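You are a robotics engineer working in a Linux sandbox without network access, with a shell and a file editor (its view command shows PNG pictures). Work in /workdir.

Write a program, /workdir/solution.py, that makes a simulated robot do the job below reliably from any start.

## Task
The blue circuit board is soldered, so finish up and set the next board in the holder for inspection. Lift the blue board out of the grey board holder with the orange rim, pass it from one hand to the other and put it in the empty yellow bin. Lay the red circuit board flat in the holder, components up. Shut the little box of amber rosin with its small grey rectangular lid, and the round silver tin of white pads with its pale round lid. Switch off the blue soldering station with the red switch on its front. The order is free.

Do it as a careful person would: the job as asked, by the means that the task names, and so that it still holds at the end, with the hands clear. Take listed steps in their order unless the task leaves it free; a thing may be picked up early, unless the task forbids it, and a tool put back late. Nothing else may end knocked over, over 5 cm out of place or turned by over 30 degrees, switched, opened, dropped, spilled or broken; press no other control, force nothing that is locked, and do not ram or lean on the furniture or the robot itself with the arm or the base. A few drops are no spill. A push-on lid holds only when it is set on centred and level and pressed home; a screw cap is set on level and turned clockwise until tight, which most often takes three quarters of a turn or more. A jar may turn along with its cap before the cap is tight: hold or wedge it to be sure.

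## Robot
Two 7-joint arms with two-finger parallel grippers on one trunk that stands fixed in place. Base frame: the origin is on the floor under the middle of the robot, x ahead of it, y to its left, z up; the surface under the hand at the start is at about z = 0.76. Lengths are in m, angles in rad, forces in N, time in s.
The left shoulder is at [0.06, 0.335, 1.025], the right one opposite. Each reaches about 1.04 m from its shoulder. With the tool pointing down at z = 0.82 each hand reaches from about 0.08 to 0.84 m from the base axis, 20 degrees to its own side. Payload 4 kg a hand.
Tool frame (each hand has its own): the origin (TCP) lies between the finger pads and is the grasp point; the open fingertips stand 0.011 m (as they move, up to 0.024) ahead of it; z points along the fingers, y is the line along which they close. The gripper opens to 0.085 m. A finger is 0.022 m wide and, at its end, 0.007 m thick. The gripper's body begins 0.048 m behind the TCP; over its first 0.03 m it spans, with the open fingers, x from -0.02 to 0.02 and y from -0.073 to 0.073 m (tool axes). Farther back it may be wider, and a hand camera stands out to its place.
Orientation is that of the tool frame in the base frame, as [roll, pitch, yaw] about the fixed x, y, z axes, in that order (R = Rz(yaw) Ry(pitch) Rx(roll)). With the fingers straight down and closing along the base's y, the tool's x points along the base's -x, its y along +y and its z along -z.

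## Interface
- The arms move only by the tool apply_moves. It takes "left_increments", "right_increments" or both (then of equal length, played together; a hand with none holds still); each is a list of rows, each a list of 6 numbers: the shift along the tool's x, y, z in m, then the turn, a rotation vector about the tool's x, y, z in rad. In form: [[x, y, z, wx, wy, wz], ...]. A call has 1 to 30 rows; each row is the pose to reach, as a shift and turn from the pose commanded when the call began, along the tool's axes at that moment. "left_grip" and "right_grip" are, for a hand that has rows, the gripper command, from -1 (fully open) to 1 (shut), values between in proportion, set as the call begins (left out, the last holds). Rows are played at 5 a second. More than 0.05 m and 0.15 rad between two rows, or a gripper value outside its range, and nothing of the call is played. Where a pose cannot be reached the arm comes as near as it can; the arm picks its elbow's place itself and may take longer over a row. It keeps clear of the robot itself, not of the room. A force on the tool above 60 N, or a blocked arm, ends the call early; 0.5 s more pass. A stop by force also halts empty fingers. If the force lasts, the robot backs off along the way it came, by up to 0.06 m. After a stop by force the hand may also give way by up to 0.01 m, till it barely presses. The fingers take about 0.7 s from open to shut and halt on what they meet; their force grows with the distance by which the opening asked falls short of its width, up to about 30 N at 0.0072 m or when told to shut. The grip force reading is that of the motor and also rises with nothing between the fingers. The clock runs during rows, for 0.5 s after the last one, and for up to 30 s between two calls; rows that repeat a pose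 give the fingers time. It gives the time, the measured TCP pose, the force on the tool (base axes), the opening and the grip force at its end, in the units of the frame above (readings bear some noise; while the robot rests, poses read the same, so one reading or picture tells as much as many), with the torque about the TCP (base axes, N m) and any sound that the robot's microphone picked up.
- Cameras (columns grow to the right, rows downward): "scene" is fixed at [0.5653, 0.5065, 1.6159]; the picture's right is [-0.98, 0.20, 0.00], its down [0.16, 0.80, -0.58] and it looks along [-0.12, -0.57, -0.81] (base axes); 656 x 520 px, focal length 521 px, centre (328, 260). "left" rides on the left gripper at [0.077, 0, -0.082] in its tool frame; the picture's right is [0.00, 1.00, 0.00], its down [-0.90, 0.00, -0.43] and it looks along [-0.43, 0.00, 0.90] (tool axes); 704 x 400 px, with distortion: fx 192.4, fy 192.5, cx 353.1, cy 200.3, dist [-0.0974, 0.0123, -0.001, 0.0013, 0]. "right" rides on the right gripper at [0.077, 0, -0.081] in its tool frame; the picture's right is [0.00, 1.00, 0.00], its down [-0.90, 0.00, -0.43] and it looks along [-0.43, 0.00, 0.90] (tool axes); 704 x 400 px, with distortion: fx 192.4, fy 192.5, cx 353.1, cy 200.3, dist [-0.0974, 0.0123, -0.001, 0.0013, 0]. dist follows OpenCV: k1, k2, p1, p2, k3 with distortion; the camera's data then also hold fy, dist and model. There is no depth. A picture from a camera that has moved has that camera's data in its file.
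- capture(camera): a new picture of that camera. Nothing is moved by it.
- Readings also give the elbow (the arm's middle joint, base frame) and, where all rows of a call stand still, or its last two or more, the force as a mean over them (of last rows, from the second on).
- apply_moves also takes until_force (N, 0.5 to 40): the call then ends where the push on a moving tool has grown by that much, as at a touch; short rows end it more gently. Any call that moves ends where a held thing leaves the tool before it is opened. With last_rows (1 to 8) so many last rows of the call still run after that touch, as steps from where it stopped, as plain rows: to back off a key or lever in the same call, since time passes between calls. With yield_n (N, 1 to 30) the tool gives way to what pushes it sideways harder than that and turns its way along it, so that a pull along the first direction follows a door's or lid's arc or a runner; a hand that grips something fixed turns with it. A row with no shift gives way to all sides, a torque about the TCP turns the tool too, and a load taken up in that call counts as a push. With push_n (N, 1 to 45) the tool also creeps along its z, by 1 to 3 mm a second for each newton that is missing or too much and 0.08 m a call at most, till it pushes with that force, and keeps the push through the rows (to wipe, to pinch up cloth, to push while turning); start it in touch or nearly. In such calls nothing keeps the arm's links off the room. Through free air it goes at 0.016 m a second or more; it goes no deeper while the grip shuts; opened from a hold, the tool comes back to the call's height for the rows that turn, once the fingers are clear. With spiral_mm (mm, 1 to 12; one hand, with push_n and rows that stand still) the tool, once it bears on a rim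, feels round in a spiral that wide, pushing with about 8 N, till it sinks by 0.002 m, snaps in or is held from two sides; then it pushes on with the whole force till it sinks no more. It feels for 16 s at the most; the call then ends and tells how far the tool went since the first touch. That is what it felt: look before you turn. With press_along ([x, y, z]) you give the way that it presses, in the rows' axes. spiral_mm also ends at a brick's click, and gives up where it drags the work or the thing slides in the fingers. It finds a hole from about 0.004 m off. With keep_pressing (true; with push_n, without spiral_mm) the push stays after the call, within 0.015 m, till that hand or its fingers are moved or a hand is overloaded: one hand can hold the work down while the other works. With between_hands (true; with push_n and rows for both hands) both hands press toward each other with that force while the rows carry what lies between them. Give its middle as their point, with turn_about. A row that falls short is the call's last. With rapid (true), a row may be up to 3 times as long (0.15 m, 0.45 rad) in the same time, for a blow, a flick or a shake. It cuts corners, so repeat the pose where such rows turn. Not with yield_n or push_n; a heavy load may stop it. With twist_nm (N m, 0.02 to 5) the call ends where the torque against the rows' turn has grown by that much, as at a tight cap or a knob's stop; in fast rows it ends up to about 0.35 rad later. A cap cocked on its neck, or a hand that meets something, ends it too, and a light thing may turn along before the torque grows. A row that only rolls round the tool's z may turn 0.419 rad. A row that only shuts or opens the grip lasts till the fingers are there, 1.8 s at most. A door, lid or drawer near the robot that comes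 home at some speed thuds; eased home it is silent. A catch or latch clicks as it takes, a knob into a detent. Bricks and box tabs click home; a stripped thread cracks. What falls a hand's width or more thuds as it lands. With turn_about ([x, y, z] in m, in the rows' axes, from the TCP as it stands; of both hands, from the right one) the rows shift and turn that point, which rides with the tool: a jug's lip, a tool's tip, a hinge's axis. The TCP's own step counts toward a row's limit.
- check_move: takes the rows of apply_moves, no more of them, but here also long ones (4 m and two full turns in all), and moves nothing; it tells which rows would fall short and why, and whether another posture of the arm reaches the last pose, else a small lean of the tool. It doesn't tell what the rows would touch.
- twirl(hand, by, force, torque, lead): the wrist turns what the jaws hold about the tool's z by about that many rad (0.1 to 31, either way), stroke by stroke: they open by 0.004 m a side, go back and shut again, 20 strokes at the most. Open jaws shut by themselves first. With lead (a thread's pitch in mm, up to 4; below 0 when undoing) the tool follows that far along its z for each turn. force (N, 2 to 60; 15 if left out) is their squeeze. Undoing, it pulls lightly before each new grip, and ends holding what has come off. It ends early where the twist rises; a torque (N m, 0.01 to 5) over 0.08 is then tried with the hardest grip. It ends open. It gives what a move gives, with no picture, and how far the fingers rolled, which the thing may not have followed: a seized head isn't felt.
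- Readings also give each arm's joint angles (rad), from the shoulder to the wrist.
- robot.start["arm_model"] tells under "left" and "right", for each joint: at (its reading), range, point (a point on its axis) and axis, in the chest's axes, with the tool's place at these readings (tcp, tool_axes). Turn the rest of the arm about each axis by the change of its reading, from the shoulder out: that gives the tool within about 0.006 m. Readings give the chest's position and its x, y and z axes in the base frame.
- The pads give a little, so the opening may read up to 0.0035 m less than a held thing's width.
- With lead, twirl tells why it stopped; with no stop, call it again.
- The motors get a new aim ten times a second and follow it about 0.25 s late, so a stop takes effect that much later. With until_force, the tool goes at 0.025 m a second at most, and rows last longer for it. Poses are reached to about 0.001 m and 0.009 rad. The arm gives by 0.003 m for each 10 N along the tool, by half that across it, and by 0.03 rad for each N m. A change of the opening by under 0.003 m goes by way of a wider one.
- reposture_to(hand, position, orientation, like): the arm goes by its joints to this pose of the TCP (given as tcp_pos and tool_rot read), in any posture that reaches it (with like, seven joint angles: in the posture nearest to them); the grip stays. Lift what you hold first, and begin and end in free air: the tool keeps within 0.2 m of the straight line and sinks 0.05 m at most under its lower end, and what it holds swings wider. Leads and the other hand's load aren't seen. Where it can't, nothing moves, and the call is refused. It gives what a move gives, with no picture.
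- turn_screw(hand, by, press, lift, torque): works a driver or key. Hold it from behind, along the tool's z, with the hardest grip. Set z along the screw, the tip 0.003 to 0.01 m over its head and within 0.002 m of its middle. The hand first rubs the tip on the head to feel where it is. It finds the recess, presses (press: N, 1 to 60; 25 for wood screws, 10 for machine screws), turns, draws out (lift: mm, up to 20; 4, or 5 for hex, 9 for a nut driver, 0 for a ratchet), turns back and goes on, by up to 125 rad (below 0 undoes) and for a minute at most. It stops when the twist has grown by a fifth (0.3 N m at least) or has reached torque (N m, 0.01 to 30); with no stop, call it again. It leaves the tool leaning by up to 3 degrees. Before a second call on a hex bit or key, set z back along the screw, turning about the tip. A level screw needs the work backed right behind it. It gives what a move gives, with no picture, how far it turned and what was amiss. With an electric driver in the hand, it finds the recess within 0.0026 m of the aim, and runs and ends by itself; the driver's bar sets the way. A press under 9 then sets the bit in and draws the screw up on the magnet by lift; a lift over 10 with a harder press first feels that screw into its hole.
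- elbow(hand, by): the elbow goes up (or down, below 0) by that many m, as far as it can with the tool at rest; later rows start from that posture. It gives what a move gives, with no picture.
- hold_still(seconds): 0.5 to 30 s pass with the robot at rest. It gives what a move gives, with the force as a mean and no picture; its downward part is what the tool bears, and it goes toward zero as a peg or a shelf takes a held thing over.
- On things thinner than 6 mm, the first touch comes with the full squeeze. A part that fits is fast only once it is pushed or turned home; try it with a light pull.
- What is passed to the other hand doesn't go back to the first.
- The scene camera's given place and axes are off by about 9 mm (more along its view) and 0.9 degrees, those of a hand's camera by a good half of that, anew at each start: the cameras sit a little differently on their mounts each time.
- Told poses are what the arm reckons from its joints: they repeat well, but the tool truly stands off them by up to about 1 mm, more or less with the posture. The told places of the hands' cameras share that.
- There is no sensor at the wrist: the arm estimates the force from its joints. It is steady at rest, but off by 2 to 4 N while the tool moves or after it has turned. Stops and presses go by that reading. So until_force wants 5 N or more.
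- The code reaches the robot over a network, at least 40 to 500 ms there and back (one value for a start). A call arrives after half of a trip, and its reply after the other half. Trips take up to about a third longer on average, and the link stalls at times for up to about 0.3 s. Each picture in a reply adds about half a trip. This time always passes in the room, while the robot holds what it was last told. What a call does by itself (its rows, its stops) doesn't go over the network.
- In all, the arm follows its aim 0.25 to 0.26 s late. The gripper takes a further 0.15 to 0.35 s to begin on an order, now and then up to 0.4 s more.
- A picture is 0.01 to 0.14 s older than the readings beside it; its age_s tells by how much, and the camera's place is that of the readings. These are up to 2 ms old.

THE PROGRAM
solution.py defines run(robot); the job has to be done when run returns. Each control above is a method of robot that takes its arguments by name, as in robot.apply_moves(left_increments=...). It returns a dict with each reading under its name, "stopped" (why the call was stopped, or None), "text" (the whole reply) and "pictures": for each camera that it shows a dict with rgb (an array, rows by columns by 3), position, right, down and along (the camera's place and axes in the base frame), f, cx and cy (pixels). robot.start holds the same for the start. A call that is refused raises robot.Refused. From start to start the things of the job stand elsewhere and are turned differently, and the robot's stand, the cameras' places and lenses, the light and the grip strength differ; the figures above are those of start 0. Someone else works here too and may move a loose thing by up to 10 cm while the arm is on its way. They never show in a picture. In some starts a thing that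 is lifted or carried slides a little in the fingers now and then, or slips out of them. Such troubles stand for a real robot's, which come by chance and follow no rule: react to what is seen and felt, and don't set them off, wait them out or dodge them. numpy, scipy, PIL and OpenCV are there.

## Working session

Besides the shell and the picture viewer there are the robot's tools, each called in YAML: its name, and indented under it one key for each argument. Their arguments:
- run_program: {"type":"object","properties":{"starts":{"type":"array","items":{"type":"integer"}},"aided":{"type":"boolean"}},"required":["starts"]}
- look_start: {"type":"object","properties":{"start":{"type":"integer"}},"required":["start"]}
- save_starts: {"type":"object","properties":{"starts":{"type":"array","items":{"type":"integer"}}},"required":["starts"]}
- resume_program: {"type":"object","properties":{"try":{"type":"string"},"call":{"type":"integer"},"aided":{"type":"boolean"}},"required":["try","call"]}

Start 0 reads:
t: 0.0
left_tcp_pos: [0.4369, 0.1429, 1.0823]
left_tool_rot: [3.141, 0.0, -3.141]
left_ft_force: [0.0, 0.0, 0.0]
left_wrist_torque: [0.0, 0.0, 0.0]
left_width: 0.0853
left_grip_force: 0.1
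left_joint angles: [0.073, 0.307, -0.538, 1.422, 0.155, 1.456, 2.534]
left_elbow: [0.1841, 0.327, 1.4271]
right_tcp_pos: [0.4343, -0.1507, 1.0521]
right_tool_rot: [-3.142, 0.0, -3.142]
right_ft_force: [0.0, 0.0, 0.0]
right_wrist_torque: [0.0, 0.0, 0.0]
right_width: 0.0853
right_grip_force: 0.1
right_joint angles: [-0.073, 0.342, -0.726, 1.515, 0.23, 1.37, 2.471]
right_elbow: [0.196, -0.347, 1.4232]
chest position: [0.0002, -0.0001, 1.0248]
chest axes: [[1.0, -0.0002, 0.0], [0.0002, 1.0, 0.0], [0.0, 0.0, 1.0]]
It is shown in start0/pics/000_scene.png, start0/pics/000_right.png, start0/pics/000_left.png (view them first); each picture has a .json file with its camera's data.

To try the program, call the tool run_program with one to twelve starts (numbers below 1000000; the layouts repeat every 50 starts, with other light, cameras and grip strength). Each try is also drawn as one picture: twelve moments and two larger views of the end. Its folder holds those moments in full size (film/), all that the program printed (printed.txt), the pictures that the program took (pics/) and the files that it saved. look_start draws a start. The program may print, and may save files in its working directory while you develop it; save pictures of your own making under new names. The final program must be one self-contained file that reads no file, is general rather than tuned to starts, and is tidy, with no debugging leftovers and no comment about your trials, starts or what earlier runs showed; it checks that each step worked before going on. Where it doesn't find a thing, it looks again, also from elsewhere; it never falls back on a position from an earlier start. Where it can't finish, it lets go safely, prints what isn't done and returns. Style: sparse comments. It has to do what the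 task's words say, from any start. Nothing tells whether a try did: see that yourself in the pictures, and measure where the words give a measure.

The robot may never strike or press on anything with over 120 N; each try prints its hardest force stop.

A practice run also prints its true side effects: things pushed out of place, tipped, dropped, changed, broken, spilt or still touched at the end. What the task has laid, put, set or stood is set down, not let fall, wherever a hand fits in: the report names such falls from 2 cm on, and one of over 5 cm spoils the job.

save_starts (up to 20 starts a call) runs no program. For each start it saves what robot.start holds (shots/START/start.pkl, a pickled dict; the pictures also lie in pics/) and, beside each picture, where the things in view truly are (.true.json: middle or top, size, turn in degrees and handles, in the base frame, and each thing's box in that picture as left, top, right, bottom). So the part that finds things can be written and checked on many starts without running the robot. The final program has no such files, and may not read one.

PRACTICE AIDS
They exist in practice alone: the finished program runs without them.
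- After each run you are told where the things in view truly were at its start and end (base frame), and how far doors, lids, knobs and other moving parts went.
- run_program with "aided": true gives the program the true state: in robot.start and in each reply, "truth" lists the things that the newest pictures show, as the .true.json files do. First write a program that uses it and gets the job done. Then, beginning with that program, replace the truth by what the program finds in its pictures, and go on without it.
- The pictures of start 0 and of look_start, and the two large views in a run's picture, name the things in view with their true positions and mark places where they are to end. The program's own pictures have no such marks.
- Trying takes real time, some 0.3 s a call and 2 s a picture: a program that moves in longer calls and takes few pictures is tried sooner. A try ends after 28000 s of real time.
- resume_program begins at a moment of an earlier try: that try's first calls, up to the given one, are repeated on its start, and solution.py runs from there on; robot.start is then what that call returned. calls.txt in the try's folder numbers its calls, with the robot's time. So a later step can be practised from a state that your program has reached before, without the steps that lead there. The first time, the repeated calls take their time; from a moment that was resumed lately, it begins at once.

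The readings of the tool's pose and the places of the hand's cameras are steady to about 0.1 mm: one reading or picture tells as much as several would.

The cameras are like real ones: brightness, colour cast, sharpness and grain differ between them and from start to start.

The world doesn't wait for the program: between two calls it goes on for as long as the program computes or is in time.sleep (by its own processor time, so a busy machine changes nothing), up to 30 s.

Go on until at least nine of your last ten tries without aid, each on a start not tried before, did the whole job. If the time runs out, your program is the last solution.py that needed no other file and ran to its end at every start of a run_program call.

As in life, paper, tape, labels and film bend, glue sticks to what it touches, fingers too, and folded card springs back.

```bash
cd /workdir; ls -laR . | head -50; cat start0/pics/*.json; nproc; free -g; python3 -c "import cv2, scipy, numpy; print(cv2.__version__, scipy.__version__, numpy.__version__)"; pip list 2>/dev/null
```

```text
.:
total 16
drwxr-xr-x  4 agent agent 4096 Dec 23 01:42 .
drwxr-xr-x 22 root  root  4096 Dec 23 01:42 ..
drwxr-xr-x  2 agent agent 4096 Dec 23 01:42 pics
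drwxr-xr-x  3 agent agent 4096 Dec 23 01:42 start0

./pics:
total 8
drwxr-xr-x 2 agent agent 4096 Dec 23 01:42 .
drwxr-xr-x 4 agent agent 4096 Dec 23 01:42 ..

./start0:
total 12
drwxr-xr-x 3 agent agent 4096 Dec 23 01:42 .
drwxr-xr-x 4 agent agent 4096 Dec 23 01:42 ..
drwxr-xr-x 2 agent agent 4096 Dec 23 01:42 pics

./start0/pics:
total 1284
drwxr-xr-x 2 agent agent   4096 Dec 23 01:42 .
drwxr-xr-x 3 agent agent   4096 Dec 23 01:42 ..
-rw-r--r-- 1 agent agent    274 Jan  1  1970 000_left.json
-rw-r--r-- 1 agent agent 431074 Jan  1  1970 000_left.png
-rw-r--r-- 1 agent agent    276 Jan  1  1970 000_right.json
-rw-r--r-- 1 agent agent 378935 Jan  1  1970 000_right.png
-rw-r--r-- 1 agent agent    197 Jan  1  1970 000_scene.json
-rw-r--r-- 1 agent agent 478017 Jan  1  1970 000_scene.png
{"position": [0.3605, 0.1432, 1.1632], "right": [-0.0001, 1.0, -0.0012], "down": [0.9029, 0.0006, 0.4299], "along": [0.4299, -0.001, -0.9029], "f": 192.4, "cx": 353.1, "cy": 200.3, "fy": 192.5, "dist": [-0.0974, 0.0123, -0.001, 0.0013, 0], "model": "radial", "age_s": 0.017}{"position": [0.3574, -0.1516, 1.1334], "right": [-0.0003, 1.0, -0.0008], "down": [0.9028, 0.0007, 0.4301], "along": [0.4301, -0.0006, -0.9028], "f": 192.4, "cx": 353.1, "cy": 200.3, "fy": 192.5, "dist": [-0.0974, 0.0123, -0.001, 0.0013, 0], "model": "radial", "age_s": 0.044}{"position": [0.5653, 0.5065, 1.6159], "right": [-0.9796, 0.2008, 0.0], "down": [0.163, 0.7954, -0.5837], "along": [-0.1172, -0.5718, -0.8119], "f": 520.7, "cx": 328.0, "cy": 260.0, "age_s": 0.093}2
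               total        used        free      shared  buff/cache   available
Mem:               3           0           3           0           0           3
Swap:              0           0           0
4.12.0 1.16.1 2.3.5
```

View /workdir/start0/pics/000_scene.png

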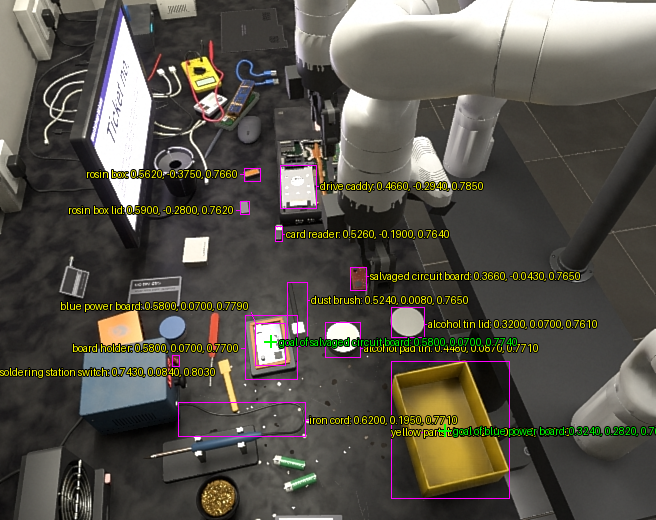

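View /workdir/start0/pics/000_right.png

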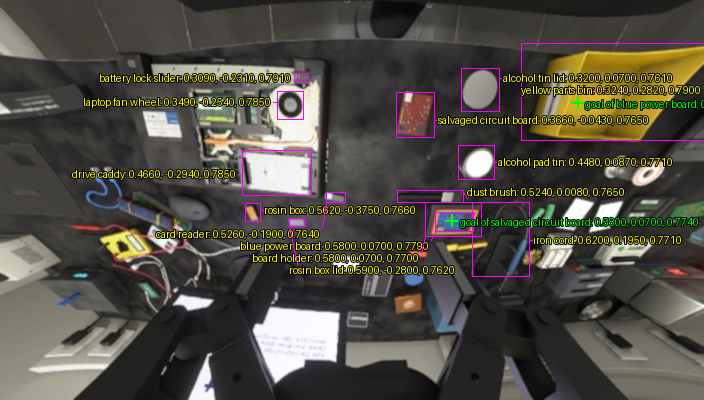

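View /workdir/start0/pics/000_left.png

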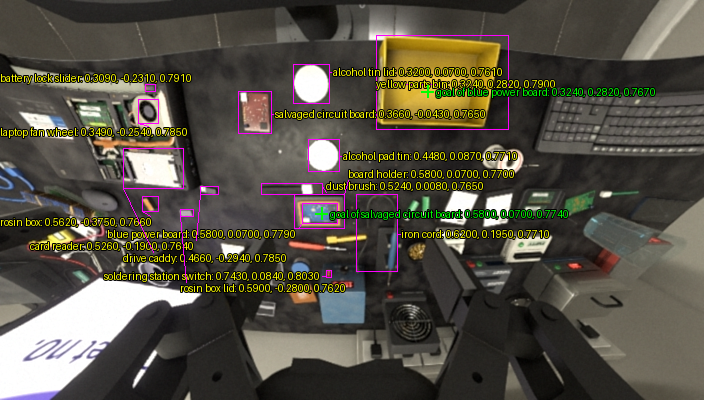

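save_starts:
  starts: [0,1,2,3,4,5,6,7,8,9,10,11,12,13,14,15,16,17,18,19]

```text
shots/0: start.pkl, pics/000_scene.true.json, pics/000_right.true.json, pics/000_left.true.json
shots/1: start.pkl, pics/000_scene.true.json, pics/000_right.true.json, pics/000_left.true.json
shots/2: start.pkl, pics/000_scene.true.json, pics/000_right.true.json, pics/000_left.true.json
shots/3: start.pkl, pics/000_scene.true.json, pics/000_right.true.json, pics/000_left.true.json
shots/4: start.pkl, pics/000_scene.true.json, pics/000_right.true.json, pics/000_left.true.json
shots/5: start.pkl, pics/000_scene.true.json, pics/000_right.true.json, pics/000_left.true.json
shots/6: start.pkl, pics/000_scene.true.json, pics/000_right.true.json, pics/000_left.true.json
shots/7: start.pkl, pics/000_scene.true.json, pics/000_right.true.json, pics/000_left.true.json
shots/8: start.pkl, pics/000_scene.true.json, pics/000_right.true.json, pics/000_left.true.json
shots/9: start.pkl, pics/000_scene.true.json, pics/000_right.true.json, pics/000_left.true.json
shots/10: start.pkl, pics/000_scene.true.json, pics/000_right.true.json, pics/000_left.true.json
shots/11: start.pkl, pics/000_scene.true.json, pics/000_right.true.json, pics/000_left.true.json
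shots/12: start.pkl, pics/000_scene.true.json, pics/000_right.true.json, pics/000_left.true.json
shots/13: start.pkl, pics/000_scene.true.json, pics/000_right.true.json, pics/000_left.true.json
shots/14: start.pkl, pics/000_scene.true.json, pics/000_right.true.json, pics/000_left.true.json
shots/15: start.pkl, pics/000_scene.true.json, pics/000_right.true.json, pics/000_left.true.json
shots/16: start.pkl, pics/000_scene.true.json, pics/000_right.true.json, pics/000_left.true.json
shots/17: start.pkl, pics/000_scene.true.json, pics/000_right.true.json, pics/000_left.true.json
shots/18: start.pkl, pics/000_scene.true.json, pics/000_right.true.json, pics/000_left.true.json
shots/19: start.pkl, pics/000_scene.true.json, pics/000_right.true.json, pics/000_left.true.json
```

```bash
cd /workdir; cat > summ.py <<'E'
import json,glob,sys,pickle
import numpy as np
def truth(s):
    T={}
    for c in ('scene','left','right'):
        for t in json.load(open(f'shots/{s}/pics/000_{c}.true.json'))['things']:
            T.setdefault(t['name'],t)
    return T
if __name__=='__main__':
    S=sorted(int(p.split('/')[1]) for p in glob.glob('shots/*'))
    A={s:truth(s) for s in S}
    names=sorted({n for s in S for n in A[s]})
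    for n in names:
        print(n)
        for s in S:
            t=A[s].get(n)
            if t: print('  ',s,{k:v for k,v in t.items() if k not in('name','box','corners','moves')}.values())
    for s in S:
        st=pickle.load(open(f'shots/{s}/start.pkl','rb'))
        print(s,st['left_tcp_pos'],st['right_tcp_pos'],st['chest position'],st['chest axes'][0],st['pictures']['scene']['position'],st['pictures']['scene']['along'],st['pictures']['left']['f'],st['pictures']['right']['f'])
E
python3 summ.py | sed 's/dict_values//' | awk '/^[a-z]/{skip=($0 ~ /battery|laptop fan|drive caddy/)} !skip || /^[0-9]/'
```

```text
alcohol pad tin
   0 ([[0.448, 0.087, 0.771], [0.06, 0.06, 0.023], 40.0, 0, [0.76, 0.783]])
   1 ([[0.302, -0.083, 0.771], [0.06, 0.06, 0.023], 78.0, 0, [0.76, 0.783]])
   2 ([[0.372, 0.051, 0.771], [0.06, 0.06, 0.023], 167.0, 0, [0.76, 0.783]])
   3 ([[0.405, 0.155, 0.771], [0.06, 0.06, 0.023], 124.0, 0, [0.76, 0.783]])
   4 ([[0.323, -0.012, 0.771], [0.06, 0.06, 0.023], -21.0, 0, [0.76, 0.783]])
   5 ([[0.477, 0.15, 0.771], [0.06, 0.06, 0.023], 56.0, 0, [0.76, 0.783]])
   6 ([[0.45, 0.108, 0.771], [0.06, 0.06, 0.023], 77.0, 0, [0.76, 0.783]])
   7 ([[0.385, 0.141, 0.771], [0.06, 0.06, 0.023], 93.0, 0, [0.76, 0.783]])
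   8 ([[0.313, 0.2, 0.771], [0.06, 0.06, 0.023], -174.0, 0, [0.76, 0.783]])
   9 ([[0.385, 0.093, 0.771], [0.06, 0.06, 0.023], -75.0, 0, [0.76, 0.783]])
   10 ([[0.285, 0.026, 0.771], [0.06, 0.06, 0.023], -57.0, 0, [0.76, 0.783]])
   11 ([[0.394, 0.169, 0.771], [0.06, 0.06, 0.023], 104.0, 0, [0.76, 0.783]])
   12 ([[0.265, 0.041, 0.771], [0.06, 0.06, 0.023], 48.0, 0, [0.76, 0.783]])
   13 ([[0.49, 0.318, 0.771], [0.06, 0.06, 0.023], -132.0, 0, [0.76, 0.783]])
   14 ([[0.417, 0.079, 0.771], [0.06, 0.06, 0.023], 96.0, 0, [0.76, 0.783]])
   15 ([[0.308, -0.053, 0.771], [0.06, 0.06, 0.023], 46.0, 0, [0.76, 0.783]])
   16 ([[0.25, 0.013, 0.771], [0.06, 0.06, 0.023], 107.0, 0, [0.76, 0.783]])
   17 ([[0.419, 0.068, 0.771], [0.06, 0.06, 0.023], 113.0, 0, [0.76, 0.783]])
   18 ([[0.349, 0.274, 0.771], [0.06, 0.06, 0.023], 102.0, 0, [0.76, 0.783]])
   19 ([[0.267, 0.094, 0.771], [0.06, 0.06, 0.023], -98.0, 0, [0.76, 0.783]])
alcohol tin lid
   0 ([[0.32, 0.07, 0.761], [0.063, 0.063, 0.003], -90.0, 0, [0.76, 0.763]])
   5 ([[0.37, 0.12, 0.761], [0.063, 0.063, 0.003], -90.0, 0, [0.76, 0.763]])
   8 ([[0.32, 0.12, 0.761], [0.063, 0.063, 0.003], -90.0, 0, [0.76, 0.763]])
ashtray collar
   1 ([[0.72, -0.361, 0.847], [0.083, 0.083, 0.013], -102.0, 0, [0.84, 0.854]])
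   10 ([[0.72, -0.311, 0.847], [0.083, 0.083, 0.013], -102.0, 0, [0.84, 0.854]])
   12 ([[0.67, -0.311, 0.847], [0.083, 0.083, 0.013], -102.0, 0, [0.84, 0.854]])
blue power board
   0 ([[0.58, 0.07, 0.779], [0.076, 0.046, 0.011], -90.0, 0, [0.774, 0.785]])
   1 ([[0.58, 0.07, 0.779], [0.076, 0.046, 0.011], -90.0, 0, [0.774, 0.785]])
   2 ([[0.63, 0.12, 0.779], [0.076, 0.046, 0.011], -90.0, 0, [0.774, 0.785]])
   3 ([[0.58, 0.12, 0.779], [0.076, 0.046, 0.011], -90.0, 0, [0.774, 0.785]])
   4 ([[0.58, 0.07, 0.779], [0.076, 0.046, 0.011], -90.0, 0, [0.774, 0.785]])
   5 ([[0.63, 0.12, 0.779], [0.076, 0.046, 0.011], -90.0, 0, [0.774, 0.785]])
   6 ([[0.58, 0.07, 0.779], [0.076, 0.046, 0.011], -90.0, 0, [0.774, 0.785]])
   7 ([[0.53, 0.12, 0.779], [0.076, 0.046, 0.011], -90.0, 0, [0.774, 0.785]])
   8 ([[0.58, 0.12, 0.779], [0.076, 0.046, 0.011], -90.0, 0, [0.774, 0.785]])
   9 ([[0.53, 0.12, 0.779], [0.076, 0.046, 0.011], -90.0, 0, [0.774, 0.785]])
   10 ([[0.58, 0.12, 0.779], [0.076, 0.046, 0.011], -90.0, 0, [0.774, 0.785]])
   11 ([[0.58, 0.17, 0.779], [0.076, 0.046, 0.011], -90.0, 0, [0.774, 0.785]])
   12 ([[0.53, 0.12, 0.779], [0.076, 0.046, 0.011], -90.0, 0, [0.774, 0.785]])
   13 ([[0.58, 0.17, 0.779], [0.076, 0.046, 0.011], -90.0, 0, [0.774, 0.785]])
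   14 ([[0.58, 0.12, 0.779], [0.076, 0.046, 0.011], -90.0, 0, [0.774, 0.785]])
   15 ([[0.58, 0.07, 0.779], [0.076, 0.046, 0.011], -90.0, 0, [0.774, 0.785]])
   16 ([[0.53, 0.12, 0.779], [0.076, 0.046, 0.011], -90.0, 0, [0.774, 0.785]])
   17 ([[0.58, 0.12, 0.779], [0.076, 0.046, 0.011], -90.0, 0, [0.774, 0.785]])
   18 ([[0.58, 0.12, 0.779], [0.076, 0.046, 0.011], -90.0, 0, [0.774, 0.785]])
   19 ([[0.53, 0.17, 0.779], [0.076, 0.046, 0.011], -90.0, 0, [0.774, 0.785]])
board holder
   0 ([[0.58, 0.07, 0.77], [0.11, 0.08, 0.02], -90.0, 0, [0.76, 0.78]])
   5 ([[0.63, 0.12, 0.77], [0.11, 0.08, 0.02], -90.0, 0, [0.76, 0.78]])
   11 ([[0.58, 0.17, 0.77], [0.11, 0.08, 0.02], -90.0, 0, [0.76, 0.78]])
   13 ([[0.58, 0.17, 0.77], [0.11, 0.08, 0.02], -90.0, 0, [0.76, 0.78]])
   14 ([[0.58, 0.12, 0.77], [0.11, 0.08, 0.02], -90.0, 0, [0.76, 0.78]])
   16 ([[0.53, 0.12, 0.77], [0.11, 0.08, 0.02], -90.0, 0, [0.76, 0.78]])
   18 ([[0.58, 0.12, 0.77], [0.11, 0.08, 0.02], -90.0, 0, [0.76, 0.78]])
   19 ([[0.53, 0.17, 0.77], [0.11, 0.08, 0.02], -90.0, 0, [0.76, 0.78]])
board holder bed
   0 ([[0.58, 0.07, 0.774], [0.08, 0.05], -90.0])
   1 ([[0.58, 0.07, 0.774], [0.08, 0.05], -90.0])
   2 ([[0.63, 0.12, 0.774], [0.08, 0.05], -90.0])
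   3 ([[0.58, 0.12, 0.774], [0.08, 0.05], -90.0])
   4 ([[0.58, 0.07, 0.774], [0.08, 0.05], -90.0])
   5 ([[0.63, 0.12, 0.774], [0.08, 0.05], -90.0])
   6 ([[0.58, 0.07, 0.774], [0.08, 0.05], -90.0])
   7 ([[0.53, 0.12, 0.774], [0.08, 0.05], -90.0])
   8 ([[0.58, 0.12, 0.774], [0.08, 0.05], -90.0])
   9 ([[0.53, 0.12, 0.774], [0.08, 0.05], -90.0])
   10 ([[0.58, 0.12, 0.774], [0.08, 0.05], -90.0])
   11 ([[0.58, 0.17, 0.774], [0.08, 0.05], -90.0])
   12 ([[0.53, 0.12, 0.774], [0.08, 0.05], -90.0])
   13 ([[0.58, 0.17, 0.774], [0.08, 0.05], -90.0])
   14 ([[0.58, 0.12, 0.774], [0.08, 0.05], -90.0])
   15 ([[0.58, 0.07, 0.774], [0.08, 0.05], -90.0])
   16 ([[0.53, 0.12, 0.774], [0.08, 0.05], -90.0])
   17 ([[0.58, 0.12, 0.774], [0.08, 0.05], -90.0])
   18 ([[0.58, 0.12, 0.774], [0.08, 0.05], -90.0])
   19 ([[0.53, 0.17, 0.774], [0.08, 0.05], -90.0])
brass wool
   7 ([[0.64, 0.363, 0.779], [0.0, 0.0, -1.0], -0.0, [0.0, 0.011]])
   9 ([[0.64, 0.363, 0.779], [0.0, 0.0, -1.0], -0.0, [0.0, 0.011]])
brass wool tip cleaner
   7 ([[0.64, 0.363, 0.773], [0.064, 0.062, 0.026], -90.0, 0, [0.76, 0.786]])
card reader
   0 ([[0.526, -0.19, 0.764], [0.038, 0.014, 0.008], 77.0, 0, [0.76, 0.768]])
   1 ([[0.526, -0.19, 0.764], [0.038, 0.014, 0.008], 77.0, 0, [0.76, 0.768]])
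   2 ([[0.576, -0.14, 0.764], [0.038, 0.014, 0.008], 77.0, 0, [0.76, 0.768]])
   3 ([[0.526, -0.14, 0.764], [0.038, 0.014, 0.008], 77.0, 0, [0.76, 0.768]])
   4 ([[0.526, -0.19, 0.764], [0.038, 0.014, 0.008], 77.0, 0, [0.76, 0.768]])
   6 ([[0.526, -0.19, 0.764], [0.038, 0.014, 0.008], 77.0, 0, [0.76, 0.768]])
   8 ([[0.526, -0.14, 0.764], [0.038, 0.014, 0.008], 77.0, 0, [0.76, 0.768]])
   9 ([[0.476, -0.14, 0.764], [0.038, 0.014, 0.008], 77.0, 0, [0.76, 0.768]])
   10 ([[0.526, -0.14, 0.764], [0.038, 0.014, 0.008], 77.0, 0, [0.76, 0.768]])
   11 ([[0.526, -0.09, 0.764], [0.038, 0.014, 0.008], 77.0, 0, [0.76, 0.768]])
   12 ([[0.476, -0.14, 0.764], [0.038, 0.014, 0.008], 77.0, 0, [0.76, 0.768]])
   13 ([[0.526, -0.09, 0.764], [0.038, 0.014, 0.008], 77.0, 0, [0.76, 0.768]])
   14 ([[0.526, -0.14, 0.764], [0.038, 0.014, 0.008], 77.0, 0, [0.76, 0.768]])
   15 ([[0.526, -0.19, 0.764], [0.038, 0.014, 0.008], 77.0, 0, [0.76, 0.768]])
   16 ([[0.476, -0.14, 0.764], [0.038, 0.014, 0.008], 77.0, 0, [0.76, 0.768]])
   17 ([[0.526, -0.14, 0.764], [0.038, 0.014, 0.008], 77.0, 0, [0.76, 0.768]])
cell charger
   7 ([[0.63, 0.44, 0.776], [0.072, 0.1, 0.032], -90.0, 0, [0.76, 0.792]])
dust brush
   0 ([[0.524, 0.008, 0.765], [0.137, 0.022, 0.01], 90.0, 0, [0.76, 0.77]])
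   2 ([[0.574, 0.059, 0.765], [0.137, 0.022, 0.01], 90.0, 0, [0.76, 0.77]])
   5 ([[0.574, 0.058, 0.765], [0.137, 0.022, 0.01], 90.0, 0, [0.76, 0.77]])
   8 ([[0.524, 0.058, 0.765], [0.137, 0.022, 0.01], 90.0, 0, [0.76, 0.77]])
   13 ([[0.524, 0.108, 0.765], [0.137, 0.022, 0.01], 90.0, 0, [0.76, 0.77]])
   15 ([[0.524, 0.008, 0.765], [0.137, 0.022, 0.01], 90.0, 0, [0.76, 0.77]])
   16 ([[0.474, 0.058, 0.765], [0.137, 0.022, 0.01], 90.0, 0, [0.76, 0.77]])
   18 ([[0.524, 0.058, 0.765], [0.137, 0.022, 0.01], 90.0, 0, [0.76, 0.77]])
   19 ([[0.474, 0.108, 0.765], [0.137, 0.022, 0.01], 90.0, 0, [0.76, 0.77]])
hard drive
   6 ([[0.568, 0.396, 0.764], [0.1, 0.07, 0.009], -11.0, 0, [0.76, 0.769]])
   7 ([[0.518, 0.446, 0.764], [0.1, 0.07, 0.009], -11.0, 0, [0.76, 0.769]])
   9 ([[0.518, 0.446, 0.764], [0.1, 0.07, 0.009], -11.0, 0, [0.76, 0.769]])
   18 ([[0.568, 0.446, 0.764], [0.1, 0.07, 0.009], -11.0, 0, [0.76, 0.769]])
iron cord
   0 ([[0.62, 0.195, 0.771], 0.803])
   3 ([[0.62, 0.245, 0.771], 0.803])
   4 ([[0.62, 0.195, 0.771], 0.803])
   5 ([[0.67, 0.245, 0.771], 0.803])
   6 ([[0.62, 0.195, 0.771], 0.803])
   7 ([[0.57, 0.245, 0.771], 0.803])
   9 ([[0.57, 0.245, 0.771], 0.803])
   10 ([[0.62, 0.245, 0.771], 0.803])
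   11 ([[0.62, 0.295, 0.771], 0.803])
   12 ([[0.57, 0.245, 0.771], 0.803])
   13 ([[0.62, 0.295, 0.771], 0.803])
   14 ([[0.62, 0.245, 0.771], 0.803])
   17 ([[0.62, 0.245, 0.771], 0.803])
   18 ([[0.62, 0.245, 0.771], 0.803])
   19 ([[0.57, 0.295, 0.771], 0.803])
iron heat dial
   19 ([[0.683, 0.224, 0.8], [[0.68, 0.224, 0.8]], [1.0, 0.0, 0.0], [0.695, 0.224, 0.8], -120.0, [-120.0, 120.0]])
iron stand
   7 ([[0.65, 0.29, 0.786], [0.064, 0.15, 0.052], -90.0, 0, [0.76, 0.812]])
laptop
   1 ([[0.383, -0.384, 0.78], [0.376, 0.238, 0.022], -96.0, 0, [0.769, 0.791]])
laptop lid
   1 ([[0.384, -0.384, 0.764], [[0.5, -0.396, 0.765]], [0.1, 0.99, 0.0], [0.27, -0.372, 0.771], -0.0, [0.0, 130.0]])
   2 ([[0.434, -0.334, 0.764], [[0.551, -0.346, 0.765]], [0.1, 0.99, 0.0], [0.32, -0.322, 0.771], -0.0, [0.0, 130.0]])
   15 ([[0.384, -0.384, 0.764], [[0.5, -0.396, 0.765]], [0.1, 0.99, 0.0], [0.27, -0.372, 0.771], -0.0, [0.0, 130.0]])
memory module
   1 ([[0.354, -0.391, 0.786], [0.068, 0.03, 0.003], -96.0, 0, [0.785, 0.788]])
   2 ([[0.404, -0.341, 0.786], [0.068, 0.03, 0.003], -96.0, 0, [0.785, 0.788]])
   15 ([[0.354, -0.391, 0.786], [0.068, 0.03, 0.003], -96.0, 0, [0.785, 0.788]])
monitor panel
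   12 ([[0.746, -0.343, 0.95], [[0.746, -0.343, 1.09]], [0.08, 1.0, 0.0], [0.766, -0.345, 0.93], -0.0, [0.0, 15.0]])
paste spreader
   18 ([[0.66, 0.18, 0.764], [0.1, 0.018, 0.008], -82.0, 0, [0.76, 0.768]])
   19 ([[0.61, 0.23, 0.764], [0.1, 0.018, 0.008], -82.0, 0, [0.76, 0.768]])
rechargeable cell
   3 ([[0.578, 0.331, 0.767], [0.014, 0.05, 0.014], -113.0, 0, [0.76, 0.774]])
   4 ([[0.578, 0.281, 0.767], [0.014, 0.05, 0.014], -113.0, 0, [0.76, 0.774]])
   5 ([[0.628, 0.331, 0.767], [0.014, 0.05, 0.014], -113.0, 0, [0.76, 0.774]])
   6 ([[0.578, 0.281, 0.767], [0.014, 0.05, 0.014], -113.0, 0, [0.76, 0.774]])
   7 ([[0.516, 0.364, 0.767], [0.014, 0.05, 0.014], -82.0, 0, [0.76, 0.774]])
   8 ([[0.566, 0.364, 0.767], [0.014, 0.05, 0.014], -82.0, 0, [0.76, 0.774]])
   9 ([[0.528, 0.331, 0.767], [0.014, 0.05, 0.014], -113.0, 0, [0.76, 0.774]])
   10 ([[0.578, 0.331, 0.767], [0.014, 0.05, 0.014], -113.0, 0, [0.76, 0.774]])
   11 ([[0.578, 0.381, 0.767], [0.014, 0.05, 0.014], -113.0, 0, [0.76, 0.774]])
   12 ([[0.528, 0.331, 0.767], [0.014, 0.05, 0.014], -113.0, 0, [0.76, 0.774]])
   13 ([[0.578, 0.381, 0.767], [0.014, 0.05, 0.014], -113.0, 0, [0.76, 0.774]])
   14 ([[0.578, 0.331, 0.767], [0.014, 0.05, 0.014], -113.0, 0, [0.76, 0.774]])
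   17 ([[0.578, 0.331, 0.767], [0.014, 0.05, 0.014], -113.0, 0, [0.76, 0.774]])
   18 ([[0.578, 0.331, 0.767], [0.014, 0.05, 0.014], -113.0, 0, [0.76, 0.774]])
   19 ([[0.528, 0.381, 0.767], [0.014, 0.05, 0.014], -113.0, 0, [0.76, 0.774]])
rosin box
   0 ([[0.562, -0.375, 0.766], [0.034, 0.017, 0.013], 11.0, 0, [0.76, 0.773]])
   1 ([[0.546, -0.115, 0.766], [0.034, 0.017, 0.013], -34.0, 0, [0.76, 0.773]])
   2 ([[0.681, -0.2, 0.766], [0.034, 0.017, 0.013], -100.0, 0, [0.76, 0.773]])
   3 ([[0.638, -0.089, 0.766], [0.034, 0.017, 0.013], 88.0, 0, [0.76, 0.773]])
   4 ([[0.665, -0.079, 0.766], [0.034, 0.017, 0.013], 38.0, 0, [0.76, 0.773]])
   5 ([[0.922, -0.188, 0.766], [0.034, 0.017, 0.013], -145.0, 0, [0.76, 0.773]])
   6 ([[0.637, -0.407, 0.766], [0.034, 0.017, 0.013], -22.0, 0, [0.76, 0.773]])
   7 ([[0.521, -0.3, 0.766], [0.034, 0.017, 0.013], 147.0, 0, [0.76, 0.773]])
   8 ([[0.553, -0.182, 0.766], [0.034, 0.017, 0.013], -70.0, 0, [0.76, 0.773]])
   9 ([[0.847, -0.298, 0.766], [0.034, 0.017, 0.013], -97.0, 0, [0.76, 0.773]])
   10 ([[0.583, -0.142, 0.766], [0.034, 0.017, 0.013], -163.0, 0, [0.76, 0.773]])
   11 ([[0.609, -0.071, 0.766], [0.034, 0.017, 0.013], -150.0, 0, [0.76, 0.773]])
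   12 ([[0.814, -0.181, 0.766], [0.034, 0.017, 0.013], 102.0, 0, [0.76, 0.773]])
   13 ([[0.592, -0.325, 0.766], [0.034, 0.017, 0.013], -159.0, 0, [0.76, 0.773]])
   14 ([[0.623, -0.154, 0.766], [0.034, 0.017, 0.013], -145.0, 0, [0.76, 0.773]])
   15 ([[0.607, -0.192, 0.766], [0.034, 0.017, 0.013], -131.0, 0, [0.76, 0.773]])
   16 ([[0.586, -0.245, 0.766], [0.034, 0.017, 0.013], -100.0, 0, [0.76, 0.773]])
   17 ([[0.805, -0.155, 0.766], [0.034, 0.017, 0.013], -99.0, 0, [0.76, 0.773]])
   18 ([[0.602, -0.107, 0.766], [0.034, 0.017, 0.013], -60.0, 0, [0.76, 0.773]])
   19 ([[0.563, -0.313, 0.766], [0.034, 0.017, 0.013], 164.0, 0, [0.76, 0.773]])
rosin box lid
   0 ([[0.59, -0.28, 0.762], [0.034, 0.017, 0.004], -90.0, 0, [0.76, 0.764]])
   1 ([[0.59, -0.28, 0.762], [0.034, 0.017, 0.004], -90.0, 0, [0.76, 0.764]])
   3 ([[0.59, -0.23, 0.762], [0.034, 0.017, 0.004], -90.0, 0, [0.76, 0.764]])
   4 ([[0.59, -0.28, 0.762], [0.034, 0.017, 0.004], -90.0, 0, [0.76, 0.764]])
   10 ([[0.59, -0.23, 0.762], [0.034, 0.017, 0.004], -90.0, 0, [0.76, 0.764]])
   11 ([[0.59, -0.18, 0.762], [0.034, 0.017, 0.004], -90.0, 0, [0.76, 0.764]])
   12 ([[0.54, -0.23, 0.762], [0.034, 0.017, 0.004], -90.0, 0, [0.76, 0.764]])
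   15 ([[0.59, -0.28, 0.762], [0.034, 0.017, 0.004], -90.0, 0, [0.76, 0.764]])
   16 ([[0.54, -0.23, 0.762], [0.034, 0.017, 0.004], -90.0, 0, [0.76, 0.764]])
salvaged circuit board
   0 ([[0.366, -0.043, 0.765], [0.069, 0.052, 0.011], 174.0, 0, [0.76, 0.771]])
   1 ([[0.415, -0.046, 0.765], [0.069, 0.052, 0.011], -75.0, 0, [0.76, 0.771]])
   2 ([[0.482, 0.149, 0.765], [0.069, 0.052, 0.011], -123.0, 0, [0.76, 0.771]])
   3 ([[0.379, 0.033, 0.765], [0.069, 0.052, 0.011], -77.0, 0, [0.76, 0.771]])
   4 ([[0.456, -0.042, 0.765], [0.069, 0.052, 0.011], -36.0, 0, [0.76, 0.771]])
   5 ([[0.487, 0.023, 0.765], [0.069, 0.052, 0.011], 166.0, 0, [0.76, 0.771]])
   6 ([[0.397, -0.024, 0.765], [0.069, 0.052, 0.011], -66.0, 0, [0.76, 0.771]])
   7 ([[0.246, 0.026, 0.765], [0.069, 0.052, 0.011], -128.0, 0, [0.76, 0.771]])
   8 ([[0.361, -0.034, 0.765], [0.069, 0.052, 0.011], 164.0, 0, [0.76, 0.771]])
   9 ([[0.392, 0.002, 0.765], [0.069, 0.052, 0.011], -30.0, 0, [0.76, 0.771]])
   10 ([[0.382, 0.001, 0.765], [0.069, 0.052, 0.011], 8.0, 0, [0.76, 0.771]])
   11 ([[0.42, 0.063, 0.765], [0.069, 0.052, 0.011], -86.0, 0, [0.76, 0.771]])
   12 ([[0.388, -0.047, 0.765], [0.069, 0.052, 0.011], 127.0, 0, [0.76, 0.771]])
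   13 ([[0.332, 0.01, 0.765], [0.069, 0.052, 0.011], -20.0, 0, [0.76, 0.771]])
   14 ([[0.326, 0.008, 0.765], [0.069, 0.052, 0.011], 9.0, 0, [0.76, 0.771]])
   15 ([[0.41, -0.053, 0.765], [0.069, 0.052, 0.011], 25.0, 0, [0.76, 0.771]])
   16 ([[0.351, 0.056, 0.765], [0.069, 0.052, 0.011], 76.0, 0, [0.76, 0.771]])
   17 ([[0.308, 0.002, 0.765], [0.069, 0.052, 0.011], -39.0, 0, [0.76, 0.771]])
   18 ([[0.313, 0.041, 0.765], [0.069, 0.052, 0.011], -31.0, 0, [0.76, 0.771]])
   19 ([[0.411, 0.009, 0.765], [0.069, 0.052, 0.011], 82.0, 0, [0.76, 0.771]])
screw carton lid
   4 ([[0.699, -0.17, 0.777], [0.062, 0.048, 0.002], -98.0, 0, [0.776, 0.778]])
   16 ([[0.649, -0.12, 0.777], [0.062, 0.048, 0.002], -98.0, 0, [0.776, 0.778]])
small screw carton
   16 ([[0.649, -0.12, 0.768], [0.06, 0.046, 0.016], -98.0, 0, [0.76, 0.776]])
solder reel
   2 ([[0.5, 0.514, 0.793], [0.078, 0.051, 0.066], -90.0, 0, [0.76, 0.826]])
   7 ([[0.4, 0.513, 0.793], [0.078, 0.051, 0.066], -90.0, 0, [0.76, 0.826]])
   8 ([[0.45, 0.513, 0.793], [0.078, 0.051, 0.066], -90.0, 0, [0.76, 0.826]])
   17 ([[0.45, 0.513, 0.793], [0.078, 0.051, 0.066], -90.0, 0, [0.76, 0.826]])
   18 ([[0.45, 0.513, 0.793], [0.078, 0.051, 0.066], -90.0, 0, [0.76, 0.826]])
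soldering iron
   3 ([[0.706, 0.29, 0.803], [0.015, 0.178, 0.015], -90.0, 0, [0.796, 0.811]])
   4 ([[0.706, 0.24, 0.803], [0.015, 0.178, 0.015], -90.0, 0, [0.796, 0.811]])
   5 ([[0.756, 0.29, 0.803], [0.015, 0.178, 0.015], -90.0, 0, [0.796, 0.811]])
   6 ([[0.706, 0.24, 0.803], [0.015, 0.178, 0.015], -90.0, 0, [0.796, 0.811]])
   7 ([[0.656, 0.29, 0.803], [0.015, 0.178, 0.015], -90.0, 0, [0.796, 0.811]])
   9 ([[0.656, 0.29, 0.803], [0.015, 0.178, 0.015], -90.0, 0, [0.796, 0.811]])
   10 ([[0.706, 0.29, 0.803], [0.015, 0.178, 0.015], -90.0, 0, [0.796, 0.811]])
   11 ([[0.706, 0.34, 0.803], [0.015, 0.178, 0.015], -90.0, 0, [0.796, 0.811]])
   12 ([[0.656, 0.29, 0.803], [0.015, 0.178, 0.015], -90.0, 0, [0.796, 0.811]])
   13 ([[0.706, 0.34, 0.803], [0.015, 0.178, 0.015], -90.0, 0, [0.796, 0.811]])
   14 ([[0.706, 0.29, 0.803], [0.015, 0.178, 0.015], -90.0, 0, [0.796, 0.811]])
   17 ([[0.706, 0.29, 0.803], [0.015, 0.178, 0.015], -90.0, 0, [0.796, 0.811]])
   18 ([[0.706, 0.29, 0.803], [0.015, 0.178, 0.015], -90.0, 0, [0.796, 0.811]])
   19 ([[0.656, 0.34, 0.803], [0.015, 0.178, 0.015], -90.0, 0, [0.796, 0.811]])
soldering station switch
   0 ([[0.743, 0.084, 0.803], [0.0, 1.0, 0.0], [0.746, 0.084, 0.802], 12.0, [-12.0, 12.0]])
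   1 ([[0.743, 0.084, 0.803], [0.0, 1.0, 0.0], [0.746, 0.084, 0.802], 12.0, [-12.0, 12.0]])
   2 ([[0.793, 0.134, 0.803], [0.0, 1.0, 0.0], [0.796, 0.134, 0.802], 12.0, [-12.0, 12.0]])
   3 ([[0.743, 0.134, 0.803], [0.0, 1.0, 0.0], [0.746, 0.134, 0.802], 12.0, [-12.0, 12.0]])
   4 ([[0.743, 0.084, 0.803], [0.0, 1.0, 0.0], [0.746, 0.084, 0.802], 12.0, [-12.0, 12.0]])
   5 ([[0.793, 0.134, 0.803], [0.0, 1.0, 0.0], [0.796, 0.134, 0.802], 12.0, [-12.0, 12.0]])
   6 ([[0.743, 0.084, 0.803], [0.0, 1.0, 0.0], [0.746, 0.084, 0.802], 12.0, [-12.0, 12.0]])
   8 ([[0.743, 0.134, 0.803], [0.0, 1.0, 0.0], [0.746, 0.134, 0.802], 12.0, [-12.0, 12.0]])
   9 ([[0.693, 0.134, 0.803], [0.0, 1.0, 0.0], [0.696, 0.134, 0.802], 12.0, [-12.0, 12.0]])
   10 ([[0.743, 0.134, 0.803], [0.0, 1.0, 0.0], [0.746, 0.134, 0.802], 12.0, [-12.0, 12.0]])
   11 ([[0.743, 0.184, 0.803], [0.0, 1.0, 0.0], [0.746, 0.184, 0.802], 12.0, [-12.0, 12.0]])
   12 ([[0.693, 0.134, 0.803], [0.0, 1.0, 0.0], [0.696, 0.134, 0.802], 12.0, [-12.0, 12.0]])
   13 ([[0.743, 0.184, 0.803], [0.0, 1.0, 0.0], [0.746, 0.184, 0.802], 12.0, [-12.0, 12.0]])
   14 ([[0.743, 0.134, 0.803], [0.0, 1.0, 0.0], [0.746, 0.134, 0.802], 12.0, [-12.0, 12.0]])
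   15 ([[0.743, 0.084, 0.803], [0.0, 1.0, 0.0], [0.746, 0.084, 0.802], 12.0, [-12.0, 12.0]])
   16 ([[0.693, 0.134, 0.803], [0.0, 1.0, 0.0], [0.696, 0.134, 0.802], 12.0, [-12.0, 12.0]])
   17 ([[0.743, 0.134, 0.803], [0.0, 1.0, 0.0], [0.746, 0.134, 0.802], 12.0, [-12.0, 12.0]])
   18 ([[0.743, 0.134, 0.803], [0.0, 1.0, 0.0], [0.746, 0.134, 0.802], 12.0, [-12.0, 12.0]])
   19 ([[0.693, 0.184, 0.803], [0.0, 1.0, 0.0], [0.696, 0.184, 0.802], 12.0, [-12.0, 12.0]])
yellow parts bin
   0 ([[0.324, 0.282, 0.79], [0.125, 0.18, 0.06], 0.0, 0, [0.76, 0.82]])
   1 ([[0.338, 0.214, 0.79], [0.125, 0.18, 0.06], 64.0, 0, [0.76, 0.82]])
   2 ([[0.354, 0.473, 0.79], [0.125, 0.18, 0.06], -178.0, 0, [0.76, 0.82]])
   3 ([[0.394, 0.326, 0.79], [0.125, 0.18, 0.06], 175.0, 0, [0.76, 0.82]])
   4 ([[0.418, 0.254, 0.79], [0.125, 0.18, 0.06], -12.0, 0, [0.76, 0.82]])
   5 ([[0.37, 0.344, 0.79], [0.125, 0.18, 0.06], 12.0, 0, [0.76, 0.82]])
   6 ([[0.391, 0.297, 0.79], [0.125, 0.18, 0.06], -74.0, 0, [0.76, 0.82]])
   7 ([[0.341, 0.363, 0.79], [0.125, 0.18, 0.06], -112.0, 0, [0.76, 0.82]])
   8 ([[0.339, 0.321, 0.79], [0.125, 0.18, 0.06], 98.0, 0, [0.76, 0.82]])
   9 ([[0.34, 0.255, 0.79], [0.125, 0.18, 0.06], 98.0, 0, [0.76, 0.82]])
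   10 ([[0.379, 0.31, 0.79], [0.125, 0.18, 0.06], 6.0, 0, [0.76, 0.82]])
   11 ([[0.414, 0.335, 0.79], [0.125, 0.18, 0.06], 176.0, 0, [0.76, 0.82]])
   12 ([[0.271, 0.319, 0.79], [0.125, 0.18, 0.06], -29.0, 0, [0.76, 0.82]])
   13 ([[0.326, 0.339, 0.79], [0.125, 0.18, 0.06], 70.0, 0, [0.76, 0.82]])
   14 ([[0.443, 0.24, 0.79], [0.125, 0.18, 0.06], 4.0, 0, [0.76, 0.82]])
   15 ([[0.413, 0.215, 0.79], [0.125, 0.18, 0.06], -85.0, 0, [0.76, 0.82]])
   16 ([[0.367, 0.28, 0.79], [0.125, 0.18, 0.06], 129.0, 0, [0.76, 0.82]])
   17 ([[0.375, 0.352, 0.79], [0.125, 0.18, 0.06], 31.0, 0, [0.76, 0.82]])
   18 ([[0.318, 0.438, 0.79], [0.125, 0.18, 0.06], -167.0, 0, [0.76, 0.82]])
   19 ([[0.324, 0.311, 0.79], [0.125, 0.18, 0.06], -46.0, 0, [0.76, 0.82]])
0 [0.4369, 0.1429, 1.0823] [0.4343, -0.1507, 1.0521] [0.0002, -0.0001, 1.0248] [1.0, -0.0002, 0.0] [0.5653 0.5065 1.6159] [-0.1172 -0.5718 -0.8119] 192.4 192.4
1 [0.4116, 0.2052, 1.1289] [0.4885, -0.2381, 1.0335] [-0.0001, 0.0001, 1.0252] [1.0, -0.0002, 0.0] [0.7166 0.5708 1.4558] [-0.3381 -0.6702 -0.6607] 192.4 192.4
2 [0.4716, 0.3335, 1.0911] [0.4467, -0.1074, 1.0379] [0.0, 0.0, 1.0249] [1.0, 0.0, 0.0] [0.5813 0.9157 1.461 ] [-0.1901 -0.7553 -0.6272] 192.4 192.4
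3 [0.4592, 0.2911, 1.0891] [0.4379, -0.141, 1.0796] [0.0001, 0.0001, 1.0249] [1.0, -0.0002, 0.0] [0.2416 0.7506 1.3644] [ 0.2125 -0.7406 -0.6375] 192.4 192.4
4 [0.4953, 0.2239, 1.0673] [0.5124, -0.1796, 1.0453] [-0.0, 0.0, 1.0249] [1.0, -0.0002, 0.0] [0.1381 1.3085 1.7988] [ 0.1671 -0.7938 -0.5848] 192.4 192.4
5 [0.4813, 0.2517, 1.0625] [0.4388, -0.1382, 1.134] [-0.0, 0.0, 1.025] [1.0, -0.0002, 0.0] [ 0.8386 -0.5092  1.6166] [-0.226   0.5463 -0.8065] 192.4 192.4
6 [0.4881, 0.2386, 1.046] [0.4228, -0.1809, 1.0709] [0.0001, 0.0001, 1.0248] [1.0, -0.0002, 0.0] [ 0.849  -0.9013  1.7349] [-0.2698  0.6419 -0.7177] 192.4 192.4
7 [0.4647, 0.3436, 1.0489] [0.3679, -0.0773, 1.132] [-0.0, -0.0003, 1.0249] [1.0, -0.0002, 0.0] [ 0.8057 -0.8132  1.725 ] [-0.277   0.6902 -0.6685] 192.4 192.4
8 [0.4308, 0.3317, 1.1036] [0.3744, -0.0364, 1.0586] [0.0, -0.0001, 1.0248] [1.0, -0.0002, 0.0] [0.7103 0.4863 1.6171] [-0.354  -0.3979 -0.8464] 192.4 192.4
9 [0.4592, 0.2912, 1.0677] [0.4205, -0.1854, 1.1045] [-0.0002, -0.0002, 1.0248] [1.0, 0.0, 0.0] [ 0.8199 -0.5869  1.5995] [-0.2653  0.5561 -0.7876] 192.4 192.4
10 [0.4866, 0.2422, 1.0616] [0.5095, -0.1899, 1.0361] [0.0001, 0.0001, 1.0248] [1.0, -0.0002, 0.0] [0.122  0.7154 1.3899] [ 0.3986 -0.6808 -0.6146] 192.4 192.4
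11 [0.4644, 0.2838, 1.0902] [0.4502, -0.093, 1.0813] [-0.0, 0.0001, 1.0248] [1.0, -0.0002, 0.0] [ 0.7084 -0.3443  1.5953] [-0.2695  0.4853 -0.8318] 192.4 192.4
12 [0.464, 0.2832, 1.0691] [0.4994, -0.2139, 1.0615] [-0.0, 0.0, 1.0249] [1.0, -0.0002, 0.0] [0.671  0.8517 1.467 ] [-0.2303 -0.7732 -0.5909] 192.4 192.4
13 [0.4773, 0.2596, 1.072] [0.438, -0.1397, 1.0917] [0.0001, -0.0001, 1.0249] [1.0, -0.0002, 0.0] [ 0.8535 -0.4642  1.5405] [-0.43    0.4785 -0.7656] 192.4 192.4
14 [0.4853, 0.2446, 1.0598] [0.4455, -0.1134, 1.0418] [-0.0002, 0.0001, 1.0248] [1.0, 0.0, 0.0] [ 0.736  -0.3794  1.5212] [-0.3093  0.4939 -0.8126] 192.4 192.4
15 [0.4258, 0.174, 1.1329] [0.4283, -0.1667, 1.0615] [-0.0001, -0.0001, 1.0247] [1.0, -0.0002, 0.0] [0.6725 0.4208 1.5983] [-0.2658 -0.5052 -0.8211] 192.4 192.4
16 [0.4049, 0.2176, 1.1126] [0.4552, -0.0657, 1.0876] [-0.0, 0.0, 1.0247] [1.0, -0.0002, 0.0] [0.539  0.6748 1.5682] [-0.1716 -0.6331 -0.7548] 192.4 192.4
17 [0.4556, 0.295, 1.0369] [0.4376, -0.1422, 1.0745] [0.0, -0.0001, 1.025] [1.0, -0.0002, 0.0] [ 0.4406 -0.7049  1.3713] [ 0.0314  0.8267 -0.5618] 192.4 192.4
18 [0.4664, 0.2796, 1.0514] [0.3644, -0.0923, 1.1413] [-0.0002, -0.0001, 1.0247] [1.0, -0.0002, 0.0] [0.3997 1.1959 2.2119] [ 0.0106 -0.6015 -0.7988] 192.4 192.4
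19 [0.468, 0.2776, 1.0804] [0.4471, -0.1073, 1.1205] [0.0, 0.0001, 1.0249] [1.0, -0.0002, 0.0] [ 0.772  -0.6352  1.3952] [-0.3528  0.7228 -0.5942] 192.4 192.4
```

```bash
cd /workdir; mkdir -p v; python3 -c "
from PIL import Image
for k in range(2):
    W=Image.new('RGB',(656*3,520*2))
    for i in range(6):
        W.paste(Image.open(f'shots/{k*6+i}/pics/000_scene.png'),(656*(i%3),520*(i//3)))
    W.save(f'v/sc{k}.png')
"
```

```text
(no output)
```

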